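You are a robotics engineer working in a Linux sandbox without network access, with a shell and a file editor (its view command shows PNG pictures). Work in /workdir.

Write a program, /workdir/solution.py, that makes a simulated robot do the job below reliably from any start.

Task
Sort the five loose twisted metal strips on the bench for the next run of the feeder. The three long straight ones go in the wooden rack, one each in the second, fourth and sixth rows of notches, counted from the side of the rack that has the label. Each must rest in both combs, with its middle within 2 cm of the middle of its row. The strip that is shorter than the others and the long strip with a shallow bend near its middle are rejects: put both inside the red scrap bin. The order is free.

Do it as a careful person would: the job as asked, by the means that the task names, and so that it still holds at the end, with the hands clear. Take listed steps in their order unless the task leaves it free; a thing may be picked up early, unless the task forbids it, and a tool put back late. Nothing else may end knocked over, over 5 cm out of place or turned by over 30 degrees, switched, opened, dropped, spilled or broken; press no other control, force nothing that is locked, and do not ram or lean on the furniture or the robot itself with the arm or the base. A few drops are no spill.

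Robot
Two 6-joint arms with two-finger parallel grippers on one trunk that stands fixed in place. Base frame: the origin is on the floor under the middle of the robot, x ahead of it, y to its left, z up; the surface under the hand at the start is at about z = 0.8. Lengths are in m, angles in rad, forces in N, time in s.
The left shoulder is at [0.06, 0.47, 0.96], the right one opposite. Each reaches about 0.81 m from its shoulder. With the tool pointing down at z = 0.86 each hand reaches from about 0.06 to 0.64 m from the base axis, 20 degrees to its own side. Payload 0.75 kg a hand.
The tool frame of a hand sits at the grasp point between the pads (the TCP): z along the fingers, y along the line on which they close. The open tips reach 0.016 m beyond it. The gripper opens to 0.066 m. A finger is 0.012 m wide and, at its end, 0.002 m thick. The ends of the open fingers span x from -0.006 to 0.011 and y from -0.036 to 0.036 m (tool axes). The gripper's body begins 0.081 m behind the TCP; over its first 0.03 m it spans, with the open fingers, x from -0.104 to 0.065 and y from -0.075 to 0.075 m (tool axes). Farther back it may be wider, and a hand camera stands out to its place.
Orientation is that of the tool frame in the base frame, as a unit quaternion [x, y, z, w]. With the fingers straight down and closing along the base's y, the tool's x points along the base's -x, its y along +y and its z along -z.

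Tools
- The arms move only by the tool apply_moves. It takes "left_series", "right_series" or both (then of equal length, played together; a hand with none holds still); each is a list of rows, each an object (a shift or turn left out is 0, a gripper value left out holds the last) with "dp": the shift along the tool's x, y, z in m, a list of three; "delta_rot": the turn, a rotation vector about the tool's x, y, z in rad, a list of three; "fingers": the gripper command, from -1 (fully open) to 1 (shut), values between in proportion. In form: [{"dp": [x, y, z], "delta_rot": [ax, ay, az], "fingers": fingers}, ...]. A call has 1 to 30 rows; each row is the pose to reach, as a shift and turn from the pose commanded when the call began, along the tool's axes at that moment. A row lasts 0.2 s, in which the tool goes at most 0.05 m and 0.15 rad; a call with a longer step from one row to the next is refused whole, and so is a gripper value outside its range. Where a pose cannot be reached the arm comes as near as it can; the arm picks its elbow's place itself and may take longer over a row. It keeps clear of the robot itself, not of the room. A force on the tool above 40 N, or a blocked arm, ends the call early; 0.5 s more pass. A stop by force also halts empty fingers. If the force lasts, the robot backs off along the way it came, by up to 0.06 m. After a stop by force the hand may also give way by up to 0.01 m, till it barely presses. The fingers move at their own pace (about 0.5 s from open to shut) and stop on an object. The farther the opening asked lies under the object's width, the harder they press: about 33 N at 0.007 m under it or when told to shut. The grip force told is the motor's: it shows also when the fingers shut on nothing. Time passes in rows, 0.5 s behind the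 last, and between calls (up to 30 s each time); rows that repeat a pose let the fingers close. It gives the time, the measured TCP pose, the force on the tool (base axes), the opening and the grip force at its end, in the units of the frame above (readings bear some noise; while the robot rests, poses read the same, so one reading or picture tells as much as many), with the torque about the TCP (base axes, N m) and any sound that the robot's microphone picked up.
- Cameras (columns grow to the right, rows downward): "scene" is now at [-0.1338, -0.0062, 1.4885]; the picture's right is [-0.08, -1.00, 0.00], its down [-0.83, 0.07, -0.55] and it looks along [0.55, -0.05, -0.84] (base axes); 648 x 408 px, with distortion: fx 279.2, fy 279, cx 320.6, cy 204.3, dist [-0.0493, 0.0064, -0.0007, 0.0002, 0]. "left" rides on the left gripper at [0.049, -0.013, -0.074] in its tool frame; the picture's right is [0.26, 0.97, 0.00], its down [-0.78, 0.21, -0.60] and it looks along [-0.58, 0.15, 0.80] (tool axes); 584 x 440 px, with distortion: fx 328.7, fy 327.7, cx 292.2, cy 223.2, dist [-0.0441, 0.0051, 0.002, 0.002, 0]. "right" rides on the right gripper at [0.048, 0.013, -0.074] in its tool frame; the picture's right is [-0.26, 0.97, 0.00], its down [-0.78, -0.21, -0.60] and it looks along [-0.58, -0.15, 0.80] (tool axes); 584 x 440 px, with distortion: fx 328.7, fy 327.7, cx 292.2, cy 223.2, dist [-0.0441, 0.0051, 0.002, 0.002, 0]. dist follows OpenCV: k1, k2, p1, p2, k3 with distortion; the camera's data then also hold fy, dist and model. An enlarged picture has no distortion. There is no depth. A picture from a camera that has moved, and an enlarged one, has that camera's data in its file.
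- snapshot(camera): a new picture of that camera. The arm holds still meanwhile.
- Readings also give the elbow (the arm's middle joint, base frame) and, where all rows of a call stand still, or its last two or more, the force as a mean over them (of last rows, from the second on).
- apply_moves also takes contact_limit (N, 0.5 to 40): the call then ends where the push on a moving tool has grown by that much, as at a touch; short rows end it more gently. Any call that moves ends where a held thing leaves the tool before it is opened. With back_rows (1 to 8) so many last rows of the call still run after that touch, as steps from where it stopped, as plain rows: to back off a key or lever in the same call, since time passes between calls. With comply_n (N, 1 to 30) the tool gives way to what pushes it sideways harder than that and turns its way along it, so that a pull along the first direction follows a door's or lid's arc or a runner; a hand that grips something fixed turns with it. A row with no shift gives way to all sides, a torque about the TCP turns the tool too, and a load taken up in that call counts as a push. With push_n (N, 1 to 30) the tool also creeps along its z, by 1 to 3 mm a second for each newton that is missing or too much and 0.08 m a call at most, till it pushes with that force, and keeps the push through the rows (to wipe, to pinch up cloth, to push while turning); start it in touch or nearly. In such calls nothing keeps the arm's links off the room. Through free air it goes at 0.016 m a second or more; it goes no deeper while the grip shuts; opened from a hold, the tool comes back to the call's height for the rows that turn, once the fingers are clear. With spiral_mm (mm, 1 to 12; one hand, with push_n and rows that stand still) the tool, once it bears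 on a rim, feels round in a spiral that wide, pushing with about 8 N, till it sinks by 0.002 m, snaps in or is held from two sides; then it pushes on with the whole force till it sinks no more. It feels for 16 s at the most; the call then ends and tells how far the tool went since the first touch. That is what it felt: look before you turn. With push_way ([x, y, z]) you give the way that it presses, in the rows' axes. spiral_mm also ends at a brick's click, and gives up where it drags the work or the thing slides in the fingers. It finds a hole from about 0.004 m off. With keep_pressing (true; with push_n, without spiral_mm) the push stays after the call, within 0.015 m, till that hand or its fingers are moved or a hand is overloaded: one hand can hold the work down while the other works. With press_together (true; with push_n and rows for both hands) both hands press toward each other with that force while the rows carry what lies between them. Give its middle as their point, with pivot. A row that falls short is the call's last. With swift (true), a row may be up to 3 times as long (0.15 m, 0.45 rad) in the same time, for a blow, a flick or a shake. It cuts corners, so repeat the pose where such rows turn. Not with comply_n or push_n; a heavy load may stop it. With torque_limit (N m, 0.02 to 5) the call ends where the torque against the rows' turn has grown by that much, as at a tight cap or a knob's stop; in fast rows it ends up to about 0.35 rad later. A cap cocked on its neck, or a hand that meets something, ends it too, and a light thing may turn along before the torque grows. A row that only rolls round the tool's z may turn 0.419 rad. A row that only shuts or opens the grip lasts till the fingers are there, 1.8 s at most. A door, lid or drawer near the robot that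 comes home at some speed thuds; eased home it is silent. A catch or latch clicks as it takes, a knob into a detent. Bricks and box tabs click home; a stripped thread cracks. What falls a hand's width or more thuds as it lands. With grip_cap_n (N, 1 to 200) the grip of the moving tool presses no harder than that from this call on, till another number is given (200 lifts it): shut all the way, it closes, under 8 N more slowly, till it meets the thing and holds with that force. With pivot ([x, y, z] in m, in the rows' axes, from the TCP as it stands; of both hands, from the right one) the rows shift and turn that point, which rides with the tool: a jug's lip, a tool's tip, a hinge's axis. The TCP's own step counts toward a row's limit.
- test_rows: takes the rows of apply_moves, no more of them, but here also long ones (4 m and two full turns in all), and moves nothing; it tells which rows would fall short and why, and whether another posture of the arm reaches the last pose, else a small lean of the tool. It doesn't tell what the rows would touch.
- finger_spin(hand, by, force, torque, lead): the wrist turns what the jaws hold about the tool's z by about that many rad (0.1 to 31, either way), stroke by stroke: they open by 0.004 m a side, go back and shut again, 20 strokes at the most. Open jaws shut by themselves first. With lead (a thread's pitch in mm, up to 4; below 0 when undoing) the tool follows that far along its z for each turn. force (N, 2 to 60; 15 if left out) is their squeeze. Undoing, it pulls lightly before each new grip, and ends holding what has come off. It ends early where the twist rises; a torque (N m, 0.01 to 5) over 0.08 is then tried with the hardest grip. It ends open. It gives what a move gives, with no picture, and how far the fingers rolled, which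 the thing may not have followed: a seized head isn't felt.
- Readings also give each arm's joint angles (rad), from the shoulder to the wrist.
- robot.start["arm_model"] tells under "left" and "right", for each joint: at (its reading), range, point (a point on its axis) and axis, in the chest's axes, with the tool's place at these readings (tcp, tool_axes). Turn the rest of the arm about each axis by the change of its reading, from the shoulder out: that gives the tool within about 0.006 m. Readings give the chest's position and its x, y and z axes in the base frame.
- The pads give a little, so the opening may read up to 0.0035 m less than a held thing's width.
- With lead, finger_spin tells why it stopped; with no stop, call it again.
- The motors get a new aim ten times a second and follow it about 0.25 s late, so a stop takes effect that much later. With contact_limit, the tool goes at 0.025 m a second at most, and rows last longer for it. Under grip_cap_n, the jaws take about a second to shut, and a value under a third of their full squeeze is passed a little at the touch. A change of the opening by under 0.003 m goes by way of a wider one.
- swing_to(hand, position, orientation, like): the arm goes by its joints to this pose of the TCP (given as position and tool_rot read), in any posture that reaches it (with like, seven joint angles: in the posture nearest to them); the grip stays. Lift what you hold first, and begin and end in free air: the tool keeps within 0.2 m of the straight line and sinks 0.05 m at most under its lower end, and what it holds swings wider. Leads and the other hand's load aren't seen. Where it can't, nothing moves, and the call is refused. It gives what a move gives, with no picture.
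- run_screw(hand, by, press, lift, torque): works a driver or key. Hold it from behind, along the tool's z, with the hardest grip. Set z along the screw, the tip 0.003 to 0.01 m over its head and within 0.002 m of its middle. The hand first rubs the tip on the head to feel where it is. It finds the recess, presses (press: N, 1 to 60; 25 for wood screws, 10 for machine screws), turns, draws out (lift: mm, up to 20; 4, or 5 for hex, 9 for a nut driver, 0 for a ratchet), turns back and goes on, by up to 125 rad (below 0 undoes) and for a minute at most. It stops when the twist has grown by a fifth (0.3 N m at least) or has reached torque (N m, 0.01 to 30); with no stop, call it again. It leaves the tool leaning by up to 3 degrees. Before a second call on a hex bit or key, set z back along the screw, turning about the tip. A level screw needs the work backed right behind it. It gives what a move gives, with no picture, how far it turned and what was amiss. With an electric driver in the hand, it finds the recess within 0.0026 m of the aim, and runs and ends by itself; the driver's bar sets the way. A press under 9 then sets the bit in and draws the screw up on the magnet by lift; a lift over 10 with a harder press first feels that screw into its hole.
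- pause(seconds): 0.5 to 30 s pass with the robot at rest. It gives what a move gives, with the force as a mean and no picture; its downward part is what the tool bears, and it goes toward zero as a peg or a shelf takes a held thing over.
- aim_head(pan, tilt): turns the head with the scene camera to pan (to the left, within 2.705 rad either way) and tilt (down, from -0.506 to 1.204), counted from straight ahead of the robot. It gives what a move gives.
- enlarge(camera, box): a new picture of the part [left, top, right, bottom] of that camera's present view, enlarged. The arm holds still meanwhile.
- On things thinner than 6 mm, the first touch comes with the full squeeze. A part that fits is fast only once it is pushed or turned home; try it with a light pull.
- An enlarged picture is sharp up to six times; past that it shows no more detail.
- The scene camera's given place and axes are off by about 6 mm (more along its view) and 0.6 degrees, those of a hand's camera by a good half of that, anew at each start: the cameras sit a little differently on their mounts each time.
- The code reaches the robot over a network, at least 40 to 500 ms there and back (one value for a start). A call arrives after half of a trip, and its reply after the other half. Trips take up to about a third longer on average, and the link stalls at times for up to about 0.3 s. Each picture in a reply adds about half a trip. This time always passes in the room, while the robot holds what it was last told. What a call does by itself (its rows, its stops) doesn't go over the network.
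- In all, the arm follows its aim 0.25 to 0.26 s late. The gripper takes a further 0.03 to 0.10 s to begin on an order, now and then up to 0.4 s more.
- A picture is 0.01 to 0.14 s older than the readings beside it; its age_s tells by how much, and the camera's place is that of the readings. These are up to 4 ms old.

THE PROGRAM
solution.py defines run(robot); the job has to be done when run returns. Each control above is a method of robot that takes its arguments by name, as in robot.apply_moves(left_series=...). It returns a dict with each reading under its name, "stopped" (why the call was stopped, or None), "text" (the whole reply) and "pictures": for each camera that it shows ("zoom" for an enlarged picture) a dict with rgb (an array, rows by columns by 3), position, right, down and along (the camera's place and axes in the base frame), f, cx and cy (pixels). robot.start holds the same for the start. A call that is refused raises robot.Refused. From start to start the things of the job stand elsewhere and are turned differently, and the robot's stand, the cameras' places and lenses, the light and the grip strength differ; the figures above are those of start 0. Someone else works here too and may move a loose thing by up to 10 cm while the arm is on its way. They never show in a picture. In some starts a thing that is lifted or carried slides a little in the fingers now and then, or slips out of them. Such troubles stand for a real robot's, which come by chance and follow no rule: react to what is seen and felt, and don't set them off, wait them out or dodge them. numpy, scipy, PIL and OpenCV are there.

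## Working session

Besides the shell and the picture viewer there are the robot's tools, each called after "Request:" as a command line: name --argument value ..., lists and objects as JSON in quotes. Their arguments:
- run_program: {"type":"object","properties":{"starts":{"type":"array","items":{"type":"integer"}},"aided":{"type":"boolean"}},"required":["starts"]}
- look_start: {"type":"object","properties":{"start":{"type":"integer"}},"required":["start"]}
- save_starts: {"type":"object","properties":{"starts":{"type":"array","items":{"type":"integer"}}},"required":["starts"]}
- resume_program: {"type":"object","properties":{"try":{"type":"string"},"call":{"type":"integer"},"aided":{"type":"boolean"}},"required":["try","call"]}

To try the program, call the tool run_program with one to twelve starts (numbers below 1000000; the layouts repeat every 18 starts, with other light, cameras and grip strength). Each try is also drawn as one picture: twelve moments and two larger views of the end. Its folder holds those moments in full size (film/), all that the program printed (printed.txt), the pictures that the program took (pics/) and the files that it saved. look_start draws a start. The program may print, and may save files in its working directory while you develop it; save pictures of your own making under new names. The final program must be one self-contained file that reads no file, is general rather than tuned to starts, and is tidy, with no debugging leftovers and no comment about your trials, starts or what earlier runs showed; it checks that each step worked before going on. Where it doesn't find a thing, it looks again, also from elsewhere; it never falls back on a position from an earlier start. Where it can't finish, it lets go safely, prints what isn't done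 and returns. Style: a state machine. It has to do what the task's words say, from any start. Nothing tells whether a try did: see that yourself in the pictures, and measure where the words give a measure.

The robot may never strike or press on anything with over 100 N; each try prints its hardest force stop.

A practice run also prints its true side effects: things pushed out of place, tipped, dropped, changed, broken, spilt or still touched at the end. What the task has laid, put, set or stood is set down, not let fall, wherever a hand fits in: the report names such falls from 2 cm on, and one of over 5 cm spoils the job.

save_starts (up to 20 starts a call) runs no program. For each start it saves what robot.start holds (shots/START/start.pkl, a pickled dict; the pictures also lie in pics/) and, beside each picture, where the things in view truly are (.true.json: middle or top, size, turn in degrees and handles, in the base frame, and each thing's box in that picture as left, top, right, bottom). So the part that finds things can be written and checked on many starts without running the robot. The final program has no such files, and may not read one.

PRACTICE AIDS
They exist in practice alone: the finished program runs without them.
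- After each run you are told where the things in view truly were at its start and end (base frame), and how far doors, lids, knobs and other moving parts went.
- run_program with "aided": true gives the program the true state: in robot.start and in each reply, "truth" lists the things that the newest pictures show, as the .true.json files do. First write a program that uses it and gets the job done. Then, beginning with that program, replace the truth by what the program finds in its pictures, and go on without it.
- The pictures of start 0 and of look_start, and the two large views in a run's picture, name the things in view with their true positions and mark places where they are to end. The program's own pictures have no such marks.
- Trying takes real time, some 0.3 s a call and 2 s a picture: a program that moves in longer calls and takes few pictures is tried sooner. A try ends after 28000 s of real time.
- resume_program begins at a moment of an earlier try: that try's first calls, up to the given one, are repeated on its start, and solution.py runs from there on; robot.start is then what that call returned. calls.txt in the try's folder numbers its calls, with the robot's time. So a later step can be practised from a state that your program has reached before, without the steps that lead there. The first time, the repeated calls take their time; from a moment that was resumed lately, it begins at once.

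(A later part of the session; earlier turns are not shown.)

```bash
cd /workdir && wc -l src/* && cat dev/mk.sh && cat src/a_geometry.py src/b_vision.py
```

```text
  117 src/a_geometry.py
  202 src/b_vision.py
  239 src/c_models.py
  221 src/d_strips.py
  221 src/e_arm.py
   93 src/f_calibration.py
  240 src/g_planner.py
  177 src/h_cell.py
  310 src/i_job.py
 1820 total
cd /workdir; if [ "$1" = final ]; then cat src/[a-z]_*.py > solution.py; else cat src/[a-z]_*.py dev/harness.py > solution.py; fi; python -m py_compile solution.py; python -m pyflakes solution.py 2>/dev/null
"""Sort five twisted strips: three straight ones into the rack, two rejects into the bin.

The arms and cameras are first calibrated against the rack and the bin. A state
machine then surveys the bench, picks a strip, lays it down and checks the result,
until a survey shows that all is in place.
"""
import itertools
from functools import cached_property

import cv2
import numpy as np
from scipy.ndimage import map_coordinates
from scipy.spatial.transform import Rotation

BENCH_Z = 0.8
WORK_X, WORK_Y = (0.14, 0.76), (-0.66, 0.50)
HAND_LIMIT_X = 0.62

STRIP_RADIUS, HALF_TWIST, TAB = 0.009, 0.040, 0.015
LONG, SHORT = 0.32, 0.26
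TWIST = -np.pi / HALF_TWIST

BOARD_HALF, BOARD_TOP = (0.095, 0.150), 0.008
COMB_Y, COMB_HALF, NOTCH_FLOOR, TOOTH_TOP = 0.100, 0.020, 0.024, 0.033
TOOTH_HALF, NOTCH_PITCH = 0.005, 0.030
LABEL_X, LABEL_HALF = -0.075, (0.0125, 0.050)
ROWS = (6, 4, 2)
KINDS = {"short": 1, "bent": 1, "straight": 3}

BIN_HALF, BIN_TOP, BIN_WALL = (0.080, 0.190), 0.125, 0.003
BIN_CORNER, BIN_FOOT = 0.010, 0.006

TIP_Z, PAD_X, FULL_OPENING = 0.016, 0.004, 0.066
UPPER_ARM, FOREARM, WRIST_LENGTH, FOREARM_RADIUS = 0.306, 0.300, 0.200, 0.040
X, Y, Z = np.eye(3)


# ---------------------------------------------------------------- geometry

def rot(vector):
    return cv2.Rodrigues(np.asarray(vector, float))[0]


def rotvec(matrix):
    return Rotation.from_matrix(matrix).as_rotvec()


def unit(vector):
    return vector / (np.linalg.norm(vector, axis=-1, keepdims=True) + 1e-12)


def frame(origin=(0, 0, 0), axes=np.eye(3)):
    pose = np.eye(4)
    pose[:3, :3], pose[:3, 3] = axes, origin
    return pose


def frames(x=0, y=0, z=0, yaw=0, roll=0, pitch=0):
    """Many poses at once: shifted, then turned about their z, their x and their y."""
    values = np.column_stack(np.broadcast_arrays(x, y, z, yaw, roll, pitch))
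    poses = np.tile(np.eye(4), (len(values), 1, 1))
    poses[:, :3, 3], poses[:, :3, :3] = values[:, :3], Rotation.from_euler("ZXY", values[:, 3:]).as_matrix()
    return poses


def square(axes):
    """The rotation nearest to three rounded axes (columns)."""
    left, _, right = np.linalg.svd(axes)
    return left @ right


def invert(pose):
    return frame(-pose[:3, :3].T @ pose[:3, 3], pose[:3, :3].T)


def carry(pose, points):
    """Points given in a pose's axes, in its parent's; for many poses, one set of points to each."""
    origin = pose[:3, 3] if pose.ndim == 2 else pose[:, None, :3, 3]
    return np.asarray(points) @ np.swapaxes(pose[..., :3, :3], -1, -2) + origin


def nudge(pose, change):
    """Shift a pose, and turn it about its own origin, in its parent's axes."""
    return frame(pose[:3, 3] + change[:3], rot(change[3:6]) @ pose[:3, :3])


def shifted(pose, shift):
    return frame(pose[:3, 3] + shift, pose[:3, :3])


def gap(start, end):
    """The nudge that takes start to end."""
    return np.r_[end[:3, 3] - start[:3, 3], rotvec(end[:3, :3] @ start[:3, :3].T)]


def standing(place):
    """The pose of a thing that stands on the bench at (x, y, yaw)."""
    return frame((place[0], place[1], BENCH_Z), rot(Z * place[2]))


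def grid(*axes):
    return np.stack(np.meshgrid(*axes, indexing="ij"), -1)


def options(*values):
    """Every combination of the values, as one array for each."""
    return grid(*values).reshape(-1, len(values)).T


def corners(half, middle=(0, 0, 0)):
    return np.array(list(itertools.product((-1, 1), repeat=3))) * half + middle


def jacobian(function, at, step=1e-5):
    base = function(at)
    return base, np.stack([(function(at + step * e) - base) / step for e in np.eye(len(at))], -1)


# ---------------------------------------------------------------- pictures

def blur(image, sigma):
    return cv2.GaussianBlur(np.float32(image), (0, 0), sigma)


def disc(size):
    return cv2.getStructuringElement(cv2.MORPH_ELLIPSE, (size, size))


def grow(mask, size):
    return cv2.dilate(np.uint8(mask), disc(size)) > 0


def solid(mask, size):
    """The parts of a mask that are at least size pixels wide."""
    return cv2.morphologyEx(np.uint8(mask), cv2.MORPH_OPEN, disc(size)) > 0


def sample(image, pixels):
    return map_coordinates(np.float32(image), [pixels[..., 1], pixels[..., 0]], order=1, mode="nearest")


class View:
    """A picture with its lens, its camera's pose and its colour channels."""

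    def __init__(self, picture, pose, bench_tint=(0.0, 0.0)):
        self.picture, self.rgb = picture, np.float32(picture["rgb"])
        self.height, self.width = self.rgb.shape[:2]
        self.focal = np.array([picture["f"], picture.get("fy", picture["f"])])
        self.centre = np.array([picture["cx"], picture["cy"]])
        self.dist = picture.get("dist", np.zeros(5))
        self.pose = pose
        self.bench_tint = np.float32(bench_tint)
        self.covered = np.zeros((self.height, self.width), bool)
        self.fields = {}

    def pixels(self, points, pose=None):
        local = carry(invert(self.pose if pose is None else pose), points)
        flat = np.clip(local[..., :2] / np.maximum(local[..., 2:], 1e-3), -2, 2)
        x, y = flat[..., 0], flat[..., 1]
        k1, k2, p1, p2, k3 = self.dist
        r2 = x * x + y * y
        radial = 1 + r2 * (k1 + r2 * (k2 + r2 * k3))
        bent = [x * radial + 2 * p1 * x * y + p2 * (r2 + 2 * x * x),
                y * radial + p1 * (r2 + 2 * y * y) + 2 * p2 * x * y]
        return np.stack(bent, -1) * self.focal + self.centre

    def shows(self, pixels, margin=3):
        return np.all((pixels > margin) & (pixels < np.array([self.width, self.height]) - 1 - margin), -1)

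    def cover(self, points, margin):
        """Mark the outline of a convex body as hiding what lies behind it."""
        if carry(invert(self.pose), points)[:, 2].min() < 0.002:
            return
        mask = np.zeros(self.covered.shape, np.uint8)
        cv2.fillConvexPoly(mask, cv2.convexHull(np.int32(self.pixels(points))), 1)
        self.covered |= grow(mask, 2 * margin + 1)

    def without(self, strips):
        """A copy in which some strips are masked out."""
        view = View(self.picture, self.pose, self.bench_tint)
        view.covered = self.covered.copy()
        for strip in strips:
            for half in strip.hulls():
                view.cover(half, 2)
        return view

    def sees(self, pixels):
        index = np.clip(pixels, 0, (self.width - 1, self.height - 1)).astype(int)
        return self.shows(pixels) & ~self.covered[index[..., 1], index[..., 0]]

    @cached_property
    def edges(self):
        """Colour edges as vectors: of a strength from 0 to 1, at twice the angle of their direction."""
        logs = np.log(blur(self.rgb, 0.7) + 30)
        grey = logs.mean(2, keepdims=True)
        down, right = np.gradient(np.dstack([grey, 2 * (logs - grey)]), axis=(0, 1))
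        size = np.sqrt((down ** 2 + right ** 2).sum(2))
        twice = np.dstack([(down ** 2 - right ** 2).sum(2), -2 * (down * right).sum(2)])
        return twice * (~self.covered / ((size + 1e-6) * (size + 0.04)))[..., None]

    def agreement(self, pixels, directions, sigma=0.7):
        """How well the edges, blurred by about sigma, run in given directions at some pixels: -1 to 1."""
        level = round(2 * np.log2(max(sigma, 0.7)))
        if level not in self.fields:
            self.fields[level] = blur(self.edges, 2 ** (level / 2))
        found = cv2.remap(self.fields[level], np.float32(pixels), None, cv2.INTER_LINEAR)
        x, y = directions[..., 0], directions[..., 1]
        return (found[..., 0] * (x * x - y * y) + found[..., 1] * 2 * x * y) / (x * x + y * y + 1e-12)

    @cached_property
    def light(self):
        return blur(self.rgb @ np.float32([0.45, 0.35, 0.2]), 0.7)

    @cached_property
    def tint(self):
        """Log red/green and blue/green, counted from those of the bench."""
        logs = np.log(blur(self.rgb, 0.8) + 8)
        return logs[..., [0, 2]] - logs[..., [1]] - self.bench_tint

    @cached_property
    def red(self):
        return self.tint[..., 0] > 0.55

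    @cached_property
    def wood(self):
        return (self.tint[..., 1] < -0.13) & (self.tint[..., 0] > 0.05) & ~self.red

    @cached_property
    def dark(self):
        """Large dark, colourless areas: the robot and its stand."""
        return solid((self.rgb.max(2) < 0.36 * np.percentile(self.light, 90)) & ~self.red, 9)


# ---------------------------------------------------------------- fitting outlines

def edge(start, end, outward, step=0.005):
    """Samples of a straight edge: on it, a little along it and a little outside it."""
    start, end = np.array(start, float), np.array(end, float)
    count = max(2, round(np.linalg.norm(end - start) / step))
    points = start + np.outer((np.arange(count) + 0.5) / count, end - start)
    return np.stack([points, points + 1e-3 * unit(end - start), points + 1e-3 * unit(np.array(outward, float))])


def rectangle(middle, half):
    x, y = X * half[0], Y * half[1]
    return np.hstack([edge(middle + out - side, middle + out + side, out)
                      for out, side in ((x, y), (-x, y), (y, x), (-y, x))])


class Outline:
    """Edge samples of a model in one picture, whose image is brighter inside the model.

    project(x) gives the samples' pixels for the model parameters x.
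    """

    def __init__(self, view, image, blocked, project):
        self.view, self.project = view, project
        self.image, self.blocked = np.float32(image), np.float32(blocked | view.covered)

    def linearise(self, x):
        (on, along, out), slopes = jacobian(self.project, x)
        normal = unit((along - on)[:, ::-1] * [1, -1])
        normal *= np.sign(((out - on) * normal).sum(1))[:, None]
        return on, normal, slopes[0]

    def scores(self, x, changes):
        """How well the outline lies on blurred edges, for many changes of x."""
        on, normal, slopes = (part[::2] for part in self.linearise(x))
        spread = np.median(np.abs(np.einsum("nij,hj->hni", slopes, changes[:50])))
        soft = blur(self.image, float(np.clip(spread / 5, 1.2, 3.0)))
        field = np.dstack(np.gradient(soft)[::-1])
        field *= ((1 - self.blocked) / (np.linalg.norm(field, axis=2) + 0.04))[..., None]
        field = np.pad(field[1:-1, 1:-1], ((1, 1), (1, 1), (0, 0)))
        at = np.rint(on + np.einsum("nij,hj->hni", slopes, changes, optimize=True)).astype(int)
        at = np.clip(at, 0, [self.view.width - 1, self.view.height - 1])
        return -(field[at[..., 1], at[..., 0]] * normal).sum((1, 2))

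    def match(self, x, reach):
        """Per sample: the way to the nearest strong edge, its weight, whether it is in sight, slopes."""
        on, normal, slopes = self.linearise(x)
        steps = np.arange(-reach - 1.5, reach + 1.51, 0.5)
        line = on[:, None] + steps[:, None] * normal[:, None]
        profile = sample(self.image, line)
        drop = (profile[:, :-4] - profile[:, 4:]) * (sample(self.blocked, line)[:, 2:-2] < 0.01)
        before, here, after = drop[:, :-2], drop[:, 1:-1], drop[:, 2:]
        steps = steps[3:-3]
        peaks = np.where((here >= before) & (here > after) & (here > 0.1), here, 0)
        best = np.arange(len(on)), np.argmax(np.sqrt(peaks) * np.exp(-0.5 * (steps / reach) ** 2), 1)
        before, here, after = before[best], here[best], after[best]
        offset = steps[best[1]] + 0.25 * (before - after) / np.minimum(before - 2 * here + after, -1e-6)
        in_sight = self.view.shows(on) & (sample(self.blocked, on) < 0.01)
        weight = np.minimum(peaks[best] / 0.3, 1) * in_sight
        return np.where(weight > 0, offset, 0), weight, in_sight, np.einsum("ni,nij->nj", normal, slopes)


class Fit:
    """The model parameters, zero beforehand with the given covariance, that best explain an outline."""

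    def __init__(self, outline, covariance, guesses):
        self.outline, self.prior = outline, np.linalg.inv(covariance)
        size = len(covariance)
        changes = np.random.default_rng(0).normal(size=(guesses, size)) @ np.linalg.cholesky(covariance).T
        starts = [np.zeros(size), *changes[np.argsort(-outline.scores(np.zeros(size), changes))[:4]]]
        best = max((self.refine(x, (8, 6, 4, 3)) for x in starts), key=lambda result: result[1])
        self.x, self.support, self.in_sight, self.information = self.refine(best[0], (3, 3, 2, 2))
        self.share = self.support / max(self.in_sight, 1)

    def refine(self, x, reaches):
        for reach in reaches:
            offset, weight, in_sight, slopes = self.outline.match(x, reach)
            step = np.zeros(len(x))
            for _ in range(4):
                miss = offset - slopes @ step
                trust = weight / (1 + (miss / max(0.8, reach / 4)) ** 2)
                information = slopes.T @ (slopes * trust[:, None])
                step = np.linalg.solve(information + self.prior, slopes.T @ (trust * offset) - self.prior @ x)
            x = x + step
        return x, trust.sum(), in_sight.sum(), information
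```

```bash
cd /workdir && cat src/c_models.py src/d_strips.py
```

```text
# ---------------------------------------------------------------- rack, bin and gripper

def hidden(points, eye, boxes):
    """Which points have one of the boxes, given as (middle, half size), between them and the eye."""
    ray = (eye - points)[:, None]
    ray = np.where(np.abs(ray) < 1e-9, 1e-9, ray)
    near = (boxes[:, 0] - boxes[:, 1] - points[:, None]) / ray
    far = (boxes[:, 0] + boxes[:, 1] - points[:, None]) / ray
    enter, leave = np.minimum(near, far).max(2), np.maximum(near, far).min(2)
    return ((leave > enter) & (leave > 0.005)).any(1)


def plate(half, height):
    """Close-set points on a level rectangle."""
    return grid(*(np.linspace(-h, h, round(h / 0.0006)) for h in half), [height]).reshape(-1, 3)


class Fixture:
    """A thing of known shape that stands on the bench at place = (x, y, yaw)."""

    def __init__(self, place):
        self.place = np.array(place, float)

    @property
    def pose(self):
        return standing(self.place)

    @property
    def corners(self):
        return carry(self.pose, self.CORNERS)

    def local(self, points):
        return carry(invert(self.pose), points)

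    def surrounds(self, points):
        return np.all(np.abs(self.local(points)[..., :2]) < self.CORNERS[-1, :2])

    def heading(self, strip):
        """The yaw, in its own axes, at which a strip lies along it after the least turn."""
        return np.copysign(np.pi / 2, strip.pose[:3, 0] @ self.pose[:3, 1])

    def fit(self, view, camera, covariance, guesses):
        """Fit the unknowns x by its outline as seen from camera(x); None if the picture doesn't show it so."""
        edges = carry(self.pose, self.edges(self.local(view.pose[:3, 3])))
        edges = edges[:, view.shows(view.pixels(edges[0]), -60)]
        if edges.shape[1] < 30:
            return None
        fit = Fit(Outline(view, *self.contrast(view), lambda x: view.pixels(edges, camera(x))), covariance, guesses)
        return fit if fit.share > 0.52 and fit.support > 25 else None

    def sighted(self, view):
        """Where a picture shows it, be it at its place or moved; None if nowhere."""
        def fit_near(guess, spread):
            fit = guess.fit(view, lambda x: guess.pose @ invert(standing(guess.place + x)) @ view.pose,
                            np.diag(np.square(spread * np.array([1, 1, 4]))), 2000)
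            return (fit.support, guess.place + fit.x) if fit else (0, None)

        results, found = [fit_near(self, 0.004)], self.find(view)
        if found:
            found.place[2] += np.pi * round((self.place[2] - found.place[2]) / np.pi)
            results.append(fit_near(found, 0.015))
        return max(results, key=lambda result: result[0])[1]


class Rack(Fixture):
    """Rows run along its y; they are counted from the label, which is at its -x side."""

    TEETH = [np.array([NOTCH_PITCH * k, y, TOOTH_TOP]) for y in (-COMB_Y, COMB_Y) for k in range(-3, 4)]
    BOXES = np.array(
        [((0, y, NOTCH_FLOOR / 2), (BOARD_HALF[0], COMB_HALF, NOTCH_FLOOR / 2)) for y in (-COMB_Y, COMB_Y)]
        + [(top * [1, 1, 0.5], (TOOTH_HALF, COMB_HALF, TOOTH_TOP / 2)) for top in TEETH])
    EDGES = np.hstack([rectangle(Z * BOARD_TOP, BOARD_HALF), rectangle(X * LABEL_X + Z * BOARD_TOP, LABEL_HALF)]
                      + [rectangle(top, (TOOTH_HALF, COMB_HALF)) for top in TEETH])
    CORNERS = corners((*BOARD_HALF, TOOTH_TOP / 2), Z * TOOTH_TOP / 2)

    def edges(self, eye):
        return self.EDGES[:, ~hidden(self.EDGES[0], eye, self.BOXES)]

    @staticmethod
    def contrast(view):
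        return view.light / 60, grow(view.dark | view.red, 7) | ~grow(view.wood, 9)

    def tops(self):
        points = plate(BOARD_HALF, BOARD_TOP)
        comb = np.abs(np.abs(points[:, 1]) - COMB_Y) < COMB_HALF
        tooth = np.abs((points[comb, 0] / NOTCH_PITCH + 0.5) % 1 - 0.5) < TOOTH_HALF / NOTCH_PITCH
        points[comb, 2] = np.where(tooth, TOOTH_TOP, NOTCH_FLOOR)
        return carry(self.pose, points)

    @staticmethod
    def seat(row):
        """The middle of a strip that rests in a row, in the rack's axes."""
        return np.array([(row - 3.5) * NOTCH_PITCH, 0, NOTCH_FLOOR + STRIP_RADIUS])

    def row_of(self, strip):
        """The asked row in which a straight strip rests, centred and down in both combs; else None."""
        rests = self.local(strip.axis([-COMB_Y, COMB_Y]))
        for row in ROWS:
            across, along, up = (rests - self.seat(row)).T
            if strip.kind == "straight" and np.hypot(across, up).max() < 0.0045 and abs(along.mean()) < 0.015:
                return row
        return None

    @classmethod
    def find(cls, view):
        """The wooden patch of the board's size, turned so that its label has the print."""
        points = bench_grid(BENCH_Z + 0.015, 0.004)
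        pixels = view.pixels(points)
        mask = np.uint8((sample(view.wood, pixels) > 0.5) & view.shows(pixels))
        mask = solid(cv2.morphologyEx(mask, cv2.MORPH_CLOSE, disc(5)), 9)
        count, labels = cv2.connectedComponents(np.uint8(mask))
        for label in range(1, count):
            middle, sides, degrees = cv2.minAreaRect(np.float32(points[labels == label][:, :2]))
            if np.all(np.abs(np.sort(sides) - 2 * np.array(BOARD_HALF)) < 0.06):
                yaw = np.radians(degrees) + (np.pi / 2 if sides[0] > sides[1] else 0)
                return cls((*middle, yaw))
        return None

    def print_share(self, view, side):
        """How much of the place for a label, at this side of the board, is printed on."""
        patch = grid(np.linspace(-0.005, 0.005, 9), np.linspace(-0.04, 0.04, 70), [BOARD_TOP])
        light = sample(view.light, view.pixels(carry(self.pose, patch - X * side * LABEL_X)))
        return np.abs(np.diff(light, axis=1)).mean()


class Bin(Fixture):
    """An open box, long along its y."""

    CORNERS = corners((*BIN_HALF, BIN_TOP / 2), Z * BIN_TOP / 2)

    @staticmethod
    def edges(eye):
        """The silhouette: the rims of far walls, the feet of near walls and the corners between them."""
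        half = np.array([*BIN_HALF, 0])
        walls = [(X, Y), (Y, -X), (-X, -Y), (-Y, X)]
        facing = [(eye - out * half) @ out > 0 for out, _ in walls]
        parts = []
        for k, (out, side) in enumerate(walls):
            span = side * (half - 1.5 * BIN_CORNER)
            if facing[k]:
                foot = out * (half - BIN_FOOT) + Z * BIN_FOOT
                normal = unit(np.cross(side, eye - foot))
                normal *= np.sign(normal @ (out - Z))
                middle = foot + BIN_FOOT * normal
            else:
                normal, middle = out + Z * 0.1, out * half + Z * BIN_TOP
                normal = unit(np.cross(side, eye - middle))
                normal *= np.sign(normal @ (out + Z))
            parts.append(edge(middle - span, middle + span, normal, 0.006))
            if facing[k] != facing[(k + 1) % 4]:
                axis = (out + side) * (half - BIN_CORNER)
                normal = unit(np.cross(Z, eye - axis))
                normal *= np.sign(normal @ (out + side))
                line = axis + BIN_CORNER * normal
                parts.append(edge(line + Z * 0.015, line + Z * (BIN_TOP - 0.008), normal, 0.006))
        return np.hstack(parts)

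    @staticmethod
    def contrast(view):
        excess = blur(view.rgb[..., 0] - view.rgb[..., 1], 0.7)
        return np.clip(excess / 60, -1, 1.6), grow(view.dark | solid(view.wood, 5), 7)

    def tops(self):
        points = plate(BIN_HALF, BIN_WALL)
        points[np.any(np.abs(points[:, :2]) > np.array(BIN_HALF) - BIN_WALL, axis=1), 2] = BIN_TOP
        return carry(self.pose, points)

    def holds(self, strip):
        return self.surrounds(strip.axis(strip.stations(spare=0.01))) and strip.middle[2] < BENCH_Z + BIN_TOP / 2

    @classmethod
    def find(cls, view):
        """The place whose silhouette best covers the largest red patch."""
        count, labels, stats, _ = cv2.connectedComponentsWithStats(np.uint8(solid(view.red, 5)))
        if count < 2:
            return None
        patch = labels == 1 + np.argmax(stats[1:, cv2.CC_STAT_AREA])
        target = np.float32(cv2.convexHull(cv2.findNonZero(np.uint8(patch))))
        points = bench_grid(BENCH_Z + BIN_TOP / 2, 0.01)
        under = points[sample(patch, view.pixels(points)) > 0.5]
        if not len(under):
            return None

        def overlap(place):
            hull = cv2.convexHull(np.float32(view.pixels(carry(standing(place), cls.CORNERS))))
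            common = cv2.intersectConvexConvex(hull, target)[0]
            return common / (cv2.contourArea(hull) + cv2.contourArea(target) - common)

        place = max((np.r_[under.mean(0)[:2], yaw] for yaw in np.arange(-1.6, 1.6, 0.1)), key=overlap)
        for step in (0.016, 0.008, 0.004, 0.002):
            place = max(place + grid(*[np.arange(-2, 3)] * 3).reshape(-1, 3) * step * [1, 1, 4], key=overlap)
        return cls(place) if overlap(place) > 0.75 else None


def bench_grid(height, step, xs=WORK_X, ys=WORK_Y):
    return grid(np.arange(*xs, step), np.arange(*ys, step), [height])[:, :, 0]


def finger_point(side, opening, depth, front, outer):
    """A point on one of a finger's four long edges, depth behind its tip, in the tool's axes."""
    x = 0.0099 + 0.187 * depth if front else -0.0002 - 0.349 * depth
    y = opening / 2 + (0.479 if outer else 0.088) * depth
    return np.array([x, side * y, TIP_Z - depth])


def fingertip_edges(opening):
    """The fingertips' silhouette as the hand's camera sees it."""
    parts = []
    for side in (-1, 1):
        def at(depth, front, outer):
            return finger_point(side, opening, depth, front, outer)
        parts += [edge(at(0, True, False) - X * 0.001, at(0, False, False) + X * 0.001, (0, -side, 1), 0.001),
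                  edge(at(0.002, False, False), at(0.03, False, False), (-1, -side, 0), 0.002),
                  edge(at(0.002, True, True), at(0.025, True, True), (1, 0.3 * side, 1), 0.0015)]
    return np.hstack(parts)


def finger_points(side, opening):
    """Points that span a finger, in the tool's axes."""
    points = np.array([finger_point(side, opening, depth, front, outer) + Y * side * 0.002 * outer
                       for depth in (0, 0.005, 0.01, 0.02, 0.03, 0.045, 0.06, 0.075, 0.09)
                       for front in (False, True) for outer in (False, True)])
    return np.clip(points, (-0.03, -opening / 2 - 0.03, -1), (0.03, opening / 2 + 0.03, 1))


def box_edges(low, high, step):
    axes = [np.linspace(a, b, int(np.ceil((b - a) / step)) + 1) for a, b in zip(low, high)]
    points = grid(*axes).reshape(-1, 3)
    return points[(np.isclose(points, low) | np.isclose(points, high)).sum(1) >= 2]


# The gripper's body in the tool's axes: rail, rail's middle, bracket, camera and wrist.
BODY_PARTS = [box_edges((-0.024, -0.075, -0.106), (0.024, 0.075, -0.081), 0.008),
              box_edges((-0.036, -0.035, -0.106), (0.036, 0.035, -0.081), 0.015),
              box_edges((-0.112, -0.023, -0.136), (-0.036, 0.023, -0.090), 0.010),
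              box_edges((0.040, -0.025, -0.097), (0.066, 0.025, -0.068), 0.010),
              box_edges((-0.032, -0.032, -0.200), (0.032, 0.032, -0.106), 0.011)]
BODY = np.vstack(BODY_PARTS)

# ---------------------------------------------------------------- strips

class Strip:
    """A twisted tape along the x of its pose, with a flat tab at one end and maybe a kink toward its y."""

    # Likely sizes of the six parts of a change (see changed).
    STILL = (0.001, 0.0005, 0.002, 0.005, 0.1, 0.001)
    SIGHTED = (0.003, 0.0003, 0.001, 0.02, 0.3, 0.008)
    NEARED = (0.003, 0.001, 0.004, 0.015, 0.2, 0.001)
    HELD = (0.002, 0.003, 0.05, 0.06, 0.3, 0.002)
    LAID = (0.004, 0.004, 0.03, 0.025, 0.5, 0.003)
    LEAST_MATCH = 0.24

    def __init__(self, pose, length=LONG, kink=0.0, phase=0.0, tab=1, knee=0.0):
        self.pose, self.length, self.kink, self.phase, self.tab, self.knee = pose, length, kink, phase, tab, knee

    @property
    def middle(self):
        return self.pose[:3, 3]

    @cached_property
    def level(self):
        """Its pose, rolled so that its y is level."""
        return lying(*carry(self.pose, [-X, X]))

    @property
    def level_phase(self):
        """The angle of the tape's width at its middle, counted from level."""
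        return np.arctan2(*(self.across(0.0) @ self.level[:3, :3])[:0:-1])

    def slant(self, s):
        """By how much the kink turns the tape aside at a station, seen from above."""
        return -np.clip(s / 0.01, -1, 1) * self.kink / (LONG / 2) * (self.pose[:3, 1] @ self.level[:3, 1])

    @cached_property
    def corners(self):
        return carry(self.pose, corners((self.length / 2, *[STRIP_RADIUS + abs(self.kink) / 2] * 2)))

    @property
    def kind(self):
        return "short" if self.length == SHORT else "bent" if abs(self.kink) > 0.005 else "straight"

    @property
    def raised(self):
        """Whether it lies on something other than the bench."""
        return self.axis()[:, 2].max() > BENCH_Z + STRIP_RADIUS + 0.004

    def carried(self, motion):
        return Strip(motion @ self.pose, self.length, self.kink, self.phase, self.tab)

    def changed(self, x, pivot=0.0):
        """x: shift along its y and z, turn about its y and z at the station pivot, change of phase and of kink."""
        pose = self.pose @ frame((pivot, x[0], x[1]), rot((0, x[2], x[3]))) @ frame(-X * pivot)
        return Strip(pose, self.length, self.kink + x[5], self.phase + x[4], self.tab, self.knee)

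    def slid(self, way, length, tab=1, knee=0.0):
        """The same twist, with the ends elsewhere and the kink at the station knee."""
        return Strip(self.pose @ frame(X * way), length, self.kink, self.phase + TWIST * way, tab, knee)

    def stations(self, step=0.008, spare=0.0):
        half = self.length / 2 - spare
        return np.linspace(-half, half, round(2 * half / step) + 1)

    def axis(self, s=None):
        s = self.stations() if s is None else np.asarray(s, float)
        aside = self.kink * (0.5 - np.abs(s - self.knee) / (LONG / 2))
        return carry(self.pose, s[..., None] * X + aside[..., None] * Y)

    def across(self, s):
        """The direction of the tape's width."""
        twisted = self.tab * np.minimum(self.tab * np.asarray(s), self.length / 2 - TAB)
        angle = (self.phase + TWIST * twisted)[..., None]
        return (np.cos(angle) * Y + np.sin(angle) * Z) @ self.pose[:3, :3].T

    def rims(self, s):
        """Points on both edges of the tape."""
        return self.axis(s) + np.multiply.outer((-STRIP_RADIUS, STRIP_RADIUS), self.across(s))

    def tops(self):
        angle = np.linspace(0, np.pi, 24)[:, None]
        arch = STRIP_RADIUS * (np.cos(angle) * self.level[:3, 1] + np.sin(angle) * Z)
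        return (self.axis(self.stations(0.0012))[:, None] + arch).reshape(-1, 3)

    def hulls(self):
        """Two convex sets of points that together enclose it."""
        angle = np.linspace(0, 2 * np.pi, 12, endpoint=False)[:, None]
        ring = STRIP_RADIUS * (np.cos(angle) * self.pose[:3, 1] + np.sin(angle) * self.pose[:3, 2])
        return [(self.axis([0, end * self.length])[:, None] + ring).reshape(-1, 3) for end in (-0.5, 0.5)]

    def traced(self, view, s):
        """The rims in a picture: their pixels, and how many pixels they go on in a millimetre."""
        pixels = view.pixels(self.rims(np.r_[s, s + 0.001])).reshape(2, 2, -1, 2)
        return np.stack([pixels[:, 0], pixels[:, 1] - pixels[:, 0]]).reshape(2, -1, 2)

    def support(self, view):
        """How well its outline lies on edges in a picture, and how much of it is in sight."""
        ends = self.rims(np.array([-0.5, 0.5]) * self.length)
        across = np.linspace(*ends, 11)[1:-1].reshape(-1, 3)
        step = np.tile(unit(ends[1] - ends[0]), (9, 1)) * 0.001
        tips = view.pixels(across), view.pixels(across + step) - view.pixels(across)
        pixels, directions = np.hstack([self.traced(view, self.stations(0.002, 0.001)), tips])
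        weights = view.sees(pixels) * np.linalg.norm(directions, axis=1) ** 0.5
        return view.agreement(pixels[None], directions)[0] @ weights, weights.sum()

    def evidence(self, views):
        """For each view: its support beyond what a quarter turn out of step gets, and how much is in sight."""
        turned = self.changed([0, 0, 0, 0, np.pi / 2, 0])
        return np.array([np.subtract(self.support(view), (max(turned.support(view)[0], 0), 0)) for view in views])

    def match(self, views):
        """Above 0.3 or so where the pictures show this tape; near 0 for plain ground and for straight edges."""
        support, weight = self.evidence(views).sum(0)
        return support / (weight + 20)

    def fitted(self, views, spread, pivot=0.0, count=300):
        """This strip moved onto its rims in the pictures. spread: the likely size of each part of changed()."""
        random, spread, s = np.random.default_rng(0), np.array(spread), self.stations(0.003)
        best, doubt = np.zeros(6), np.eye(6)
        for number in (5 * count, *[count] * 9):
            changes = random.normal(size=(number, 6)) @ np.linalg.cholesky(doubt).T
            scores = -0.5 * ((best + changes) ** 2).sum(1)
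            for view in views:
                here, slopes = jacobian(lambda x: self.changed(x * spread, pivot).traced(view, s), best, 0.02)
                seen = view.sees(here[0])
                if seen.sum() > 5:
                    scale = np.linalg.norm(here[1, seen], axis=1)
                    moves = np.moveaxis(np.float32(slopes[:, seen]) @ np.float32(changes.T), -1, 1)
                    sigma = min(0.4 * moves[0, :20].std(), 3 * np.median(scale) + 1)
                    scores += view.agreement(*(np.float32(here[:, None, seen]) + moves), sigma) @ scale ** 0.5
            leaders = changes[np.argsort(-scores)[:count // 12]]
            best, doubt = best + leaders.mean(0), 1.1 * np.cov(leaders.T) + 0.1 * doubt
        return self.changed(best * spread, pivot)

    def sought(self, views, spread, tries, pivot=0.0):
        """The best of several fits, all but one begun from guesses scattered around this strip."""
        guesses = np.random.default_rng(0).normal(size=(tries, 6)) * spread * 1.5
        guesses[0] = 0
        return max((self.changed(x, pivot).fitted(views, spread, pivot) for x in guesses),
                   key=lambda strip: strip.match(views))

    def with_ends(self, views, lengths, reach):
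        """This strip slid along itself, and given one of the lengths, to where its outline shows."""
        views = [view for view in views if self.in_sight([view]) > 0.1] or views
        support, weight = self.evidence(views).T
        level = np.maximum(0.5 * support / (weight + 1), 0.15)

        def gain(choice):
            support, weight = self.slid(*choice, knee=-choice[0]).evidence(views).T
            return (support - level * weight).sum()

        way, length, _ = max(itertools.product(np.arange(-reach, reach + 1e-6, 0.01), lengths, (-1, 1)), key=gain)
        return self.slid(*max(itertools.product(way + np.arange(-0.02, 0.021, 0.002), [length], (-1, 1)), key=gain))

    def rested(self, views, relief):
        """This strip moved along the first view's rays to where it rests on things and has the right size."""
        eye = views[0].pose[:3, 3]
        heights = options(*[np.arange(0, 0.14, 0.003)] * 2) + BENCH_Z + STRIP_RADIUS
        rays = carry(self.pose, np.outer((-0.5, 0.5), X * self.length)) - eye
        ends = eye + rays[:, None] * ((heights - eye[2]) / rays[:, 2:])[..., None]
        sunk = relief.depth(np.linspace(*ends, 160)[7:-7] - Z * STRIP_RADIUS, [0])[0]
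        resting = np.all(np.abs(sunk.reshape(2, len(sunk) // 2, -1).max(1)) < 0.0022, axis=0)
        choices = [Strip(lying(*pair), self.length, self.kink, self.level_phase, self.tab)
                   for pair in np.swapaxes(ends, 0, 1)[resting]]
        return max(choices + [self], key=lambda strip: strip.match(views) - 0.06 * (strip is self) - strip.middle[2] / 2)

    def in_sight(self, views):
        """The share of its rims that is in some picture and not masked out."""
        return np.any([view.sees(view.pixels(self.rims(self.stations(0.004)))) for view in views], axis=0).mean()


def lying(start, end):
    """The pose whose x runs from start to end, with its y level."""
    along = unit(end - start)
    aside = unit(np.cross(Z, along))
    return frame((start + end) / 2, np.column_stack([along, aside, np.cross(along, aside)]))


def turn_maps(view, points, yaws):
    """For each yaw and each point: how well one turn of tape, flat at that point, fits the picture."""
    pixels = view.pixels(points)
    seen = view.sees(pixels)
    slopes = np.float32([view.pixels(points[seen] + 0.001 * axis) - pixels[seen] for axis in (X, Y, Z)]) * 1000
    sigma = 0.0015 * np.median(np.linalg.norm(slopes[:2], axis=2))
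    s, maps = np.linspace(-0.45, 0.45, 10) * HALF_TWIST, np.zeros((len(yaws), *seen.shape))
    for layer, yaw in zip(maps, yaws):
        rims, ahead = (np.float32(Strip(frame(axes=rot(Z * yaw))).rims(s + way)).reshape(-1, 3) for way in (0, 0.001))
        at, directions = np.float32(pixels[seen]) + np.tensordot(rims, slopes, 1), np.tensordot(ahead - rims, slopes, 1)
        parts = zip(np.array_split(at, 4, axis=1), np.array_split(directions, 4, axis=1))
        layer[seen] = np.concatenate([view.agreement(*part, sigma).mean(0) for part in parts])
    return maps


def sightings(view, height, xs, ys, step=0.003):
    """Level pieces of tape at a height, wherever a picture shows five turns in a row; the likeliest first."""
    points = bench_grid(height, step, xs, ys)
    if view.sees(view.pixels(points)).sum() < 100:
        return []
    maps = turn_maps(view, points, np.arange(12) * np.pi / 12)
    best = maps.max(0)
    peaks = np.argwhere((best >= cv2.dilate(best, disc(3))) & (best > 0.15))
    yaws = np.arange(0, np.pi, 0.02)
    row = np.multiply.outer(np.arange(-5, 6) * HALF_TWIST / 2 / step, [np.cos(yaws), np.sin(yaws)])
    rows, columns = np.moveaxis(peaks[:, None, :, None] + row, 2, 0)
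    layers = np.broadcast_to(np.rint(yaws * 12 / np.pi) % 12, rows.shape)
    fits = map_coordinates(maps, [layers, rows, columns], order=1)
    scores = np.sort(fits[:, 1::2], axis=1)[:, :-1].mean(1) - np.maximum(fits[:, ::2].mean(1), 0)
    return [Strip(frame(points[tuple(peaks[k])], rot(Z * yaws[scores[k].argmax()])), 5 * HALF_TWIST)
            for k in np.argsort(-scores.max(1))[:150] if scores[k].max() > 0.1]


def identify(piece, views, relief):
    """The whole strip to which a sighted piece of tape belongs; None if the pictures don't bear it out."""
    piece = piece.fitted(views, Strip.SIGHTED)
    if piece.match(views) < Strip.LEAST_MATCH - 0.05:
        return None
    strip = max((piece.slid(way, LONG).fitted(views, Strip.SIGHTED) for way in (-0.05, 0, 0.05)),
                key=lambda strip: strip.match(views))
    strip = strip.with_ends(views, (SHORT, LONG), 0.06).rested(views, relief)
    strip = strip.fitted(views, Strip.SIGHTED).with_ends(views, (SHORT, LONG), 0.04).fitted(views, Strip.STILL)
    return strip if strip.match(views) > Strip.LEAST_MATCH and strip.in_sight(views) > 0.6 else None
```

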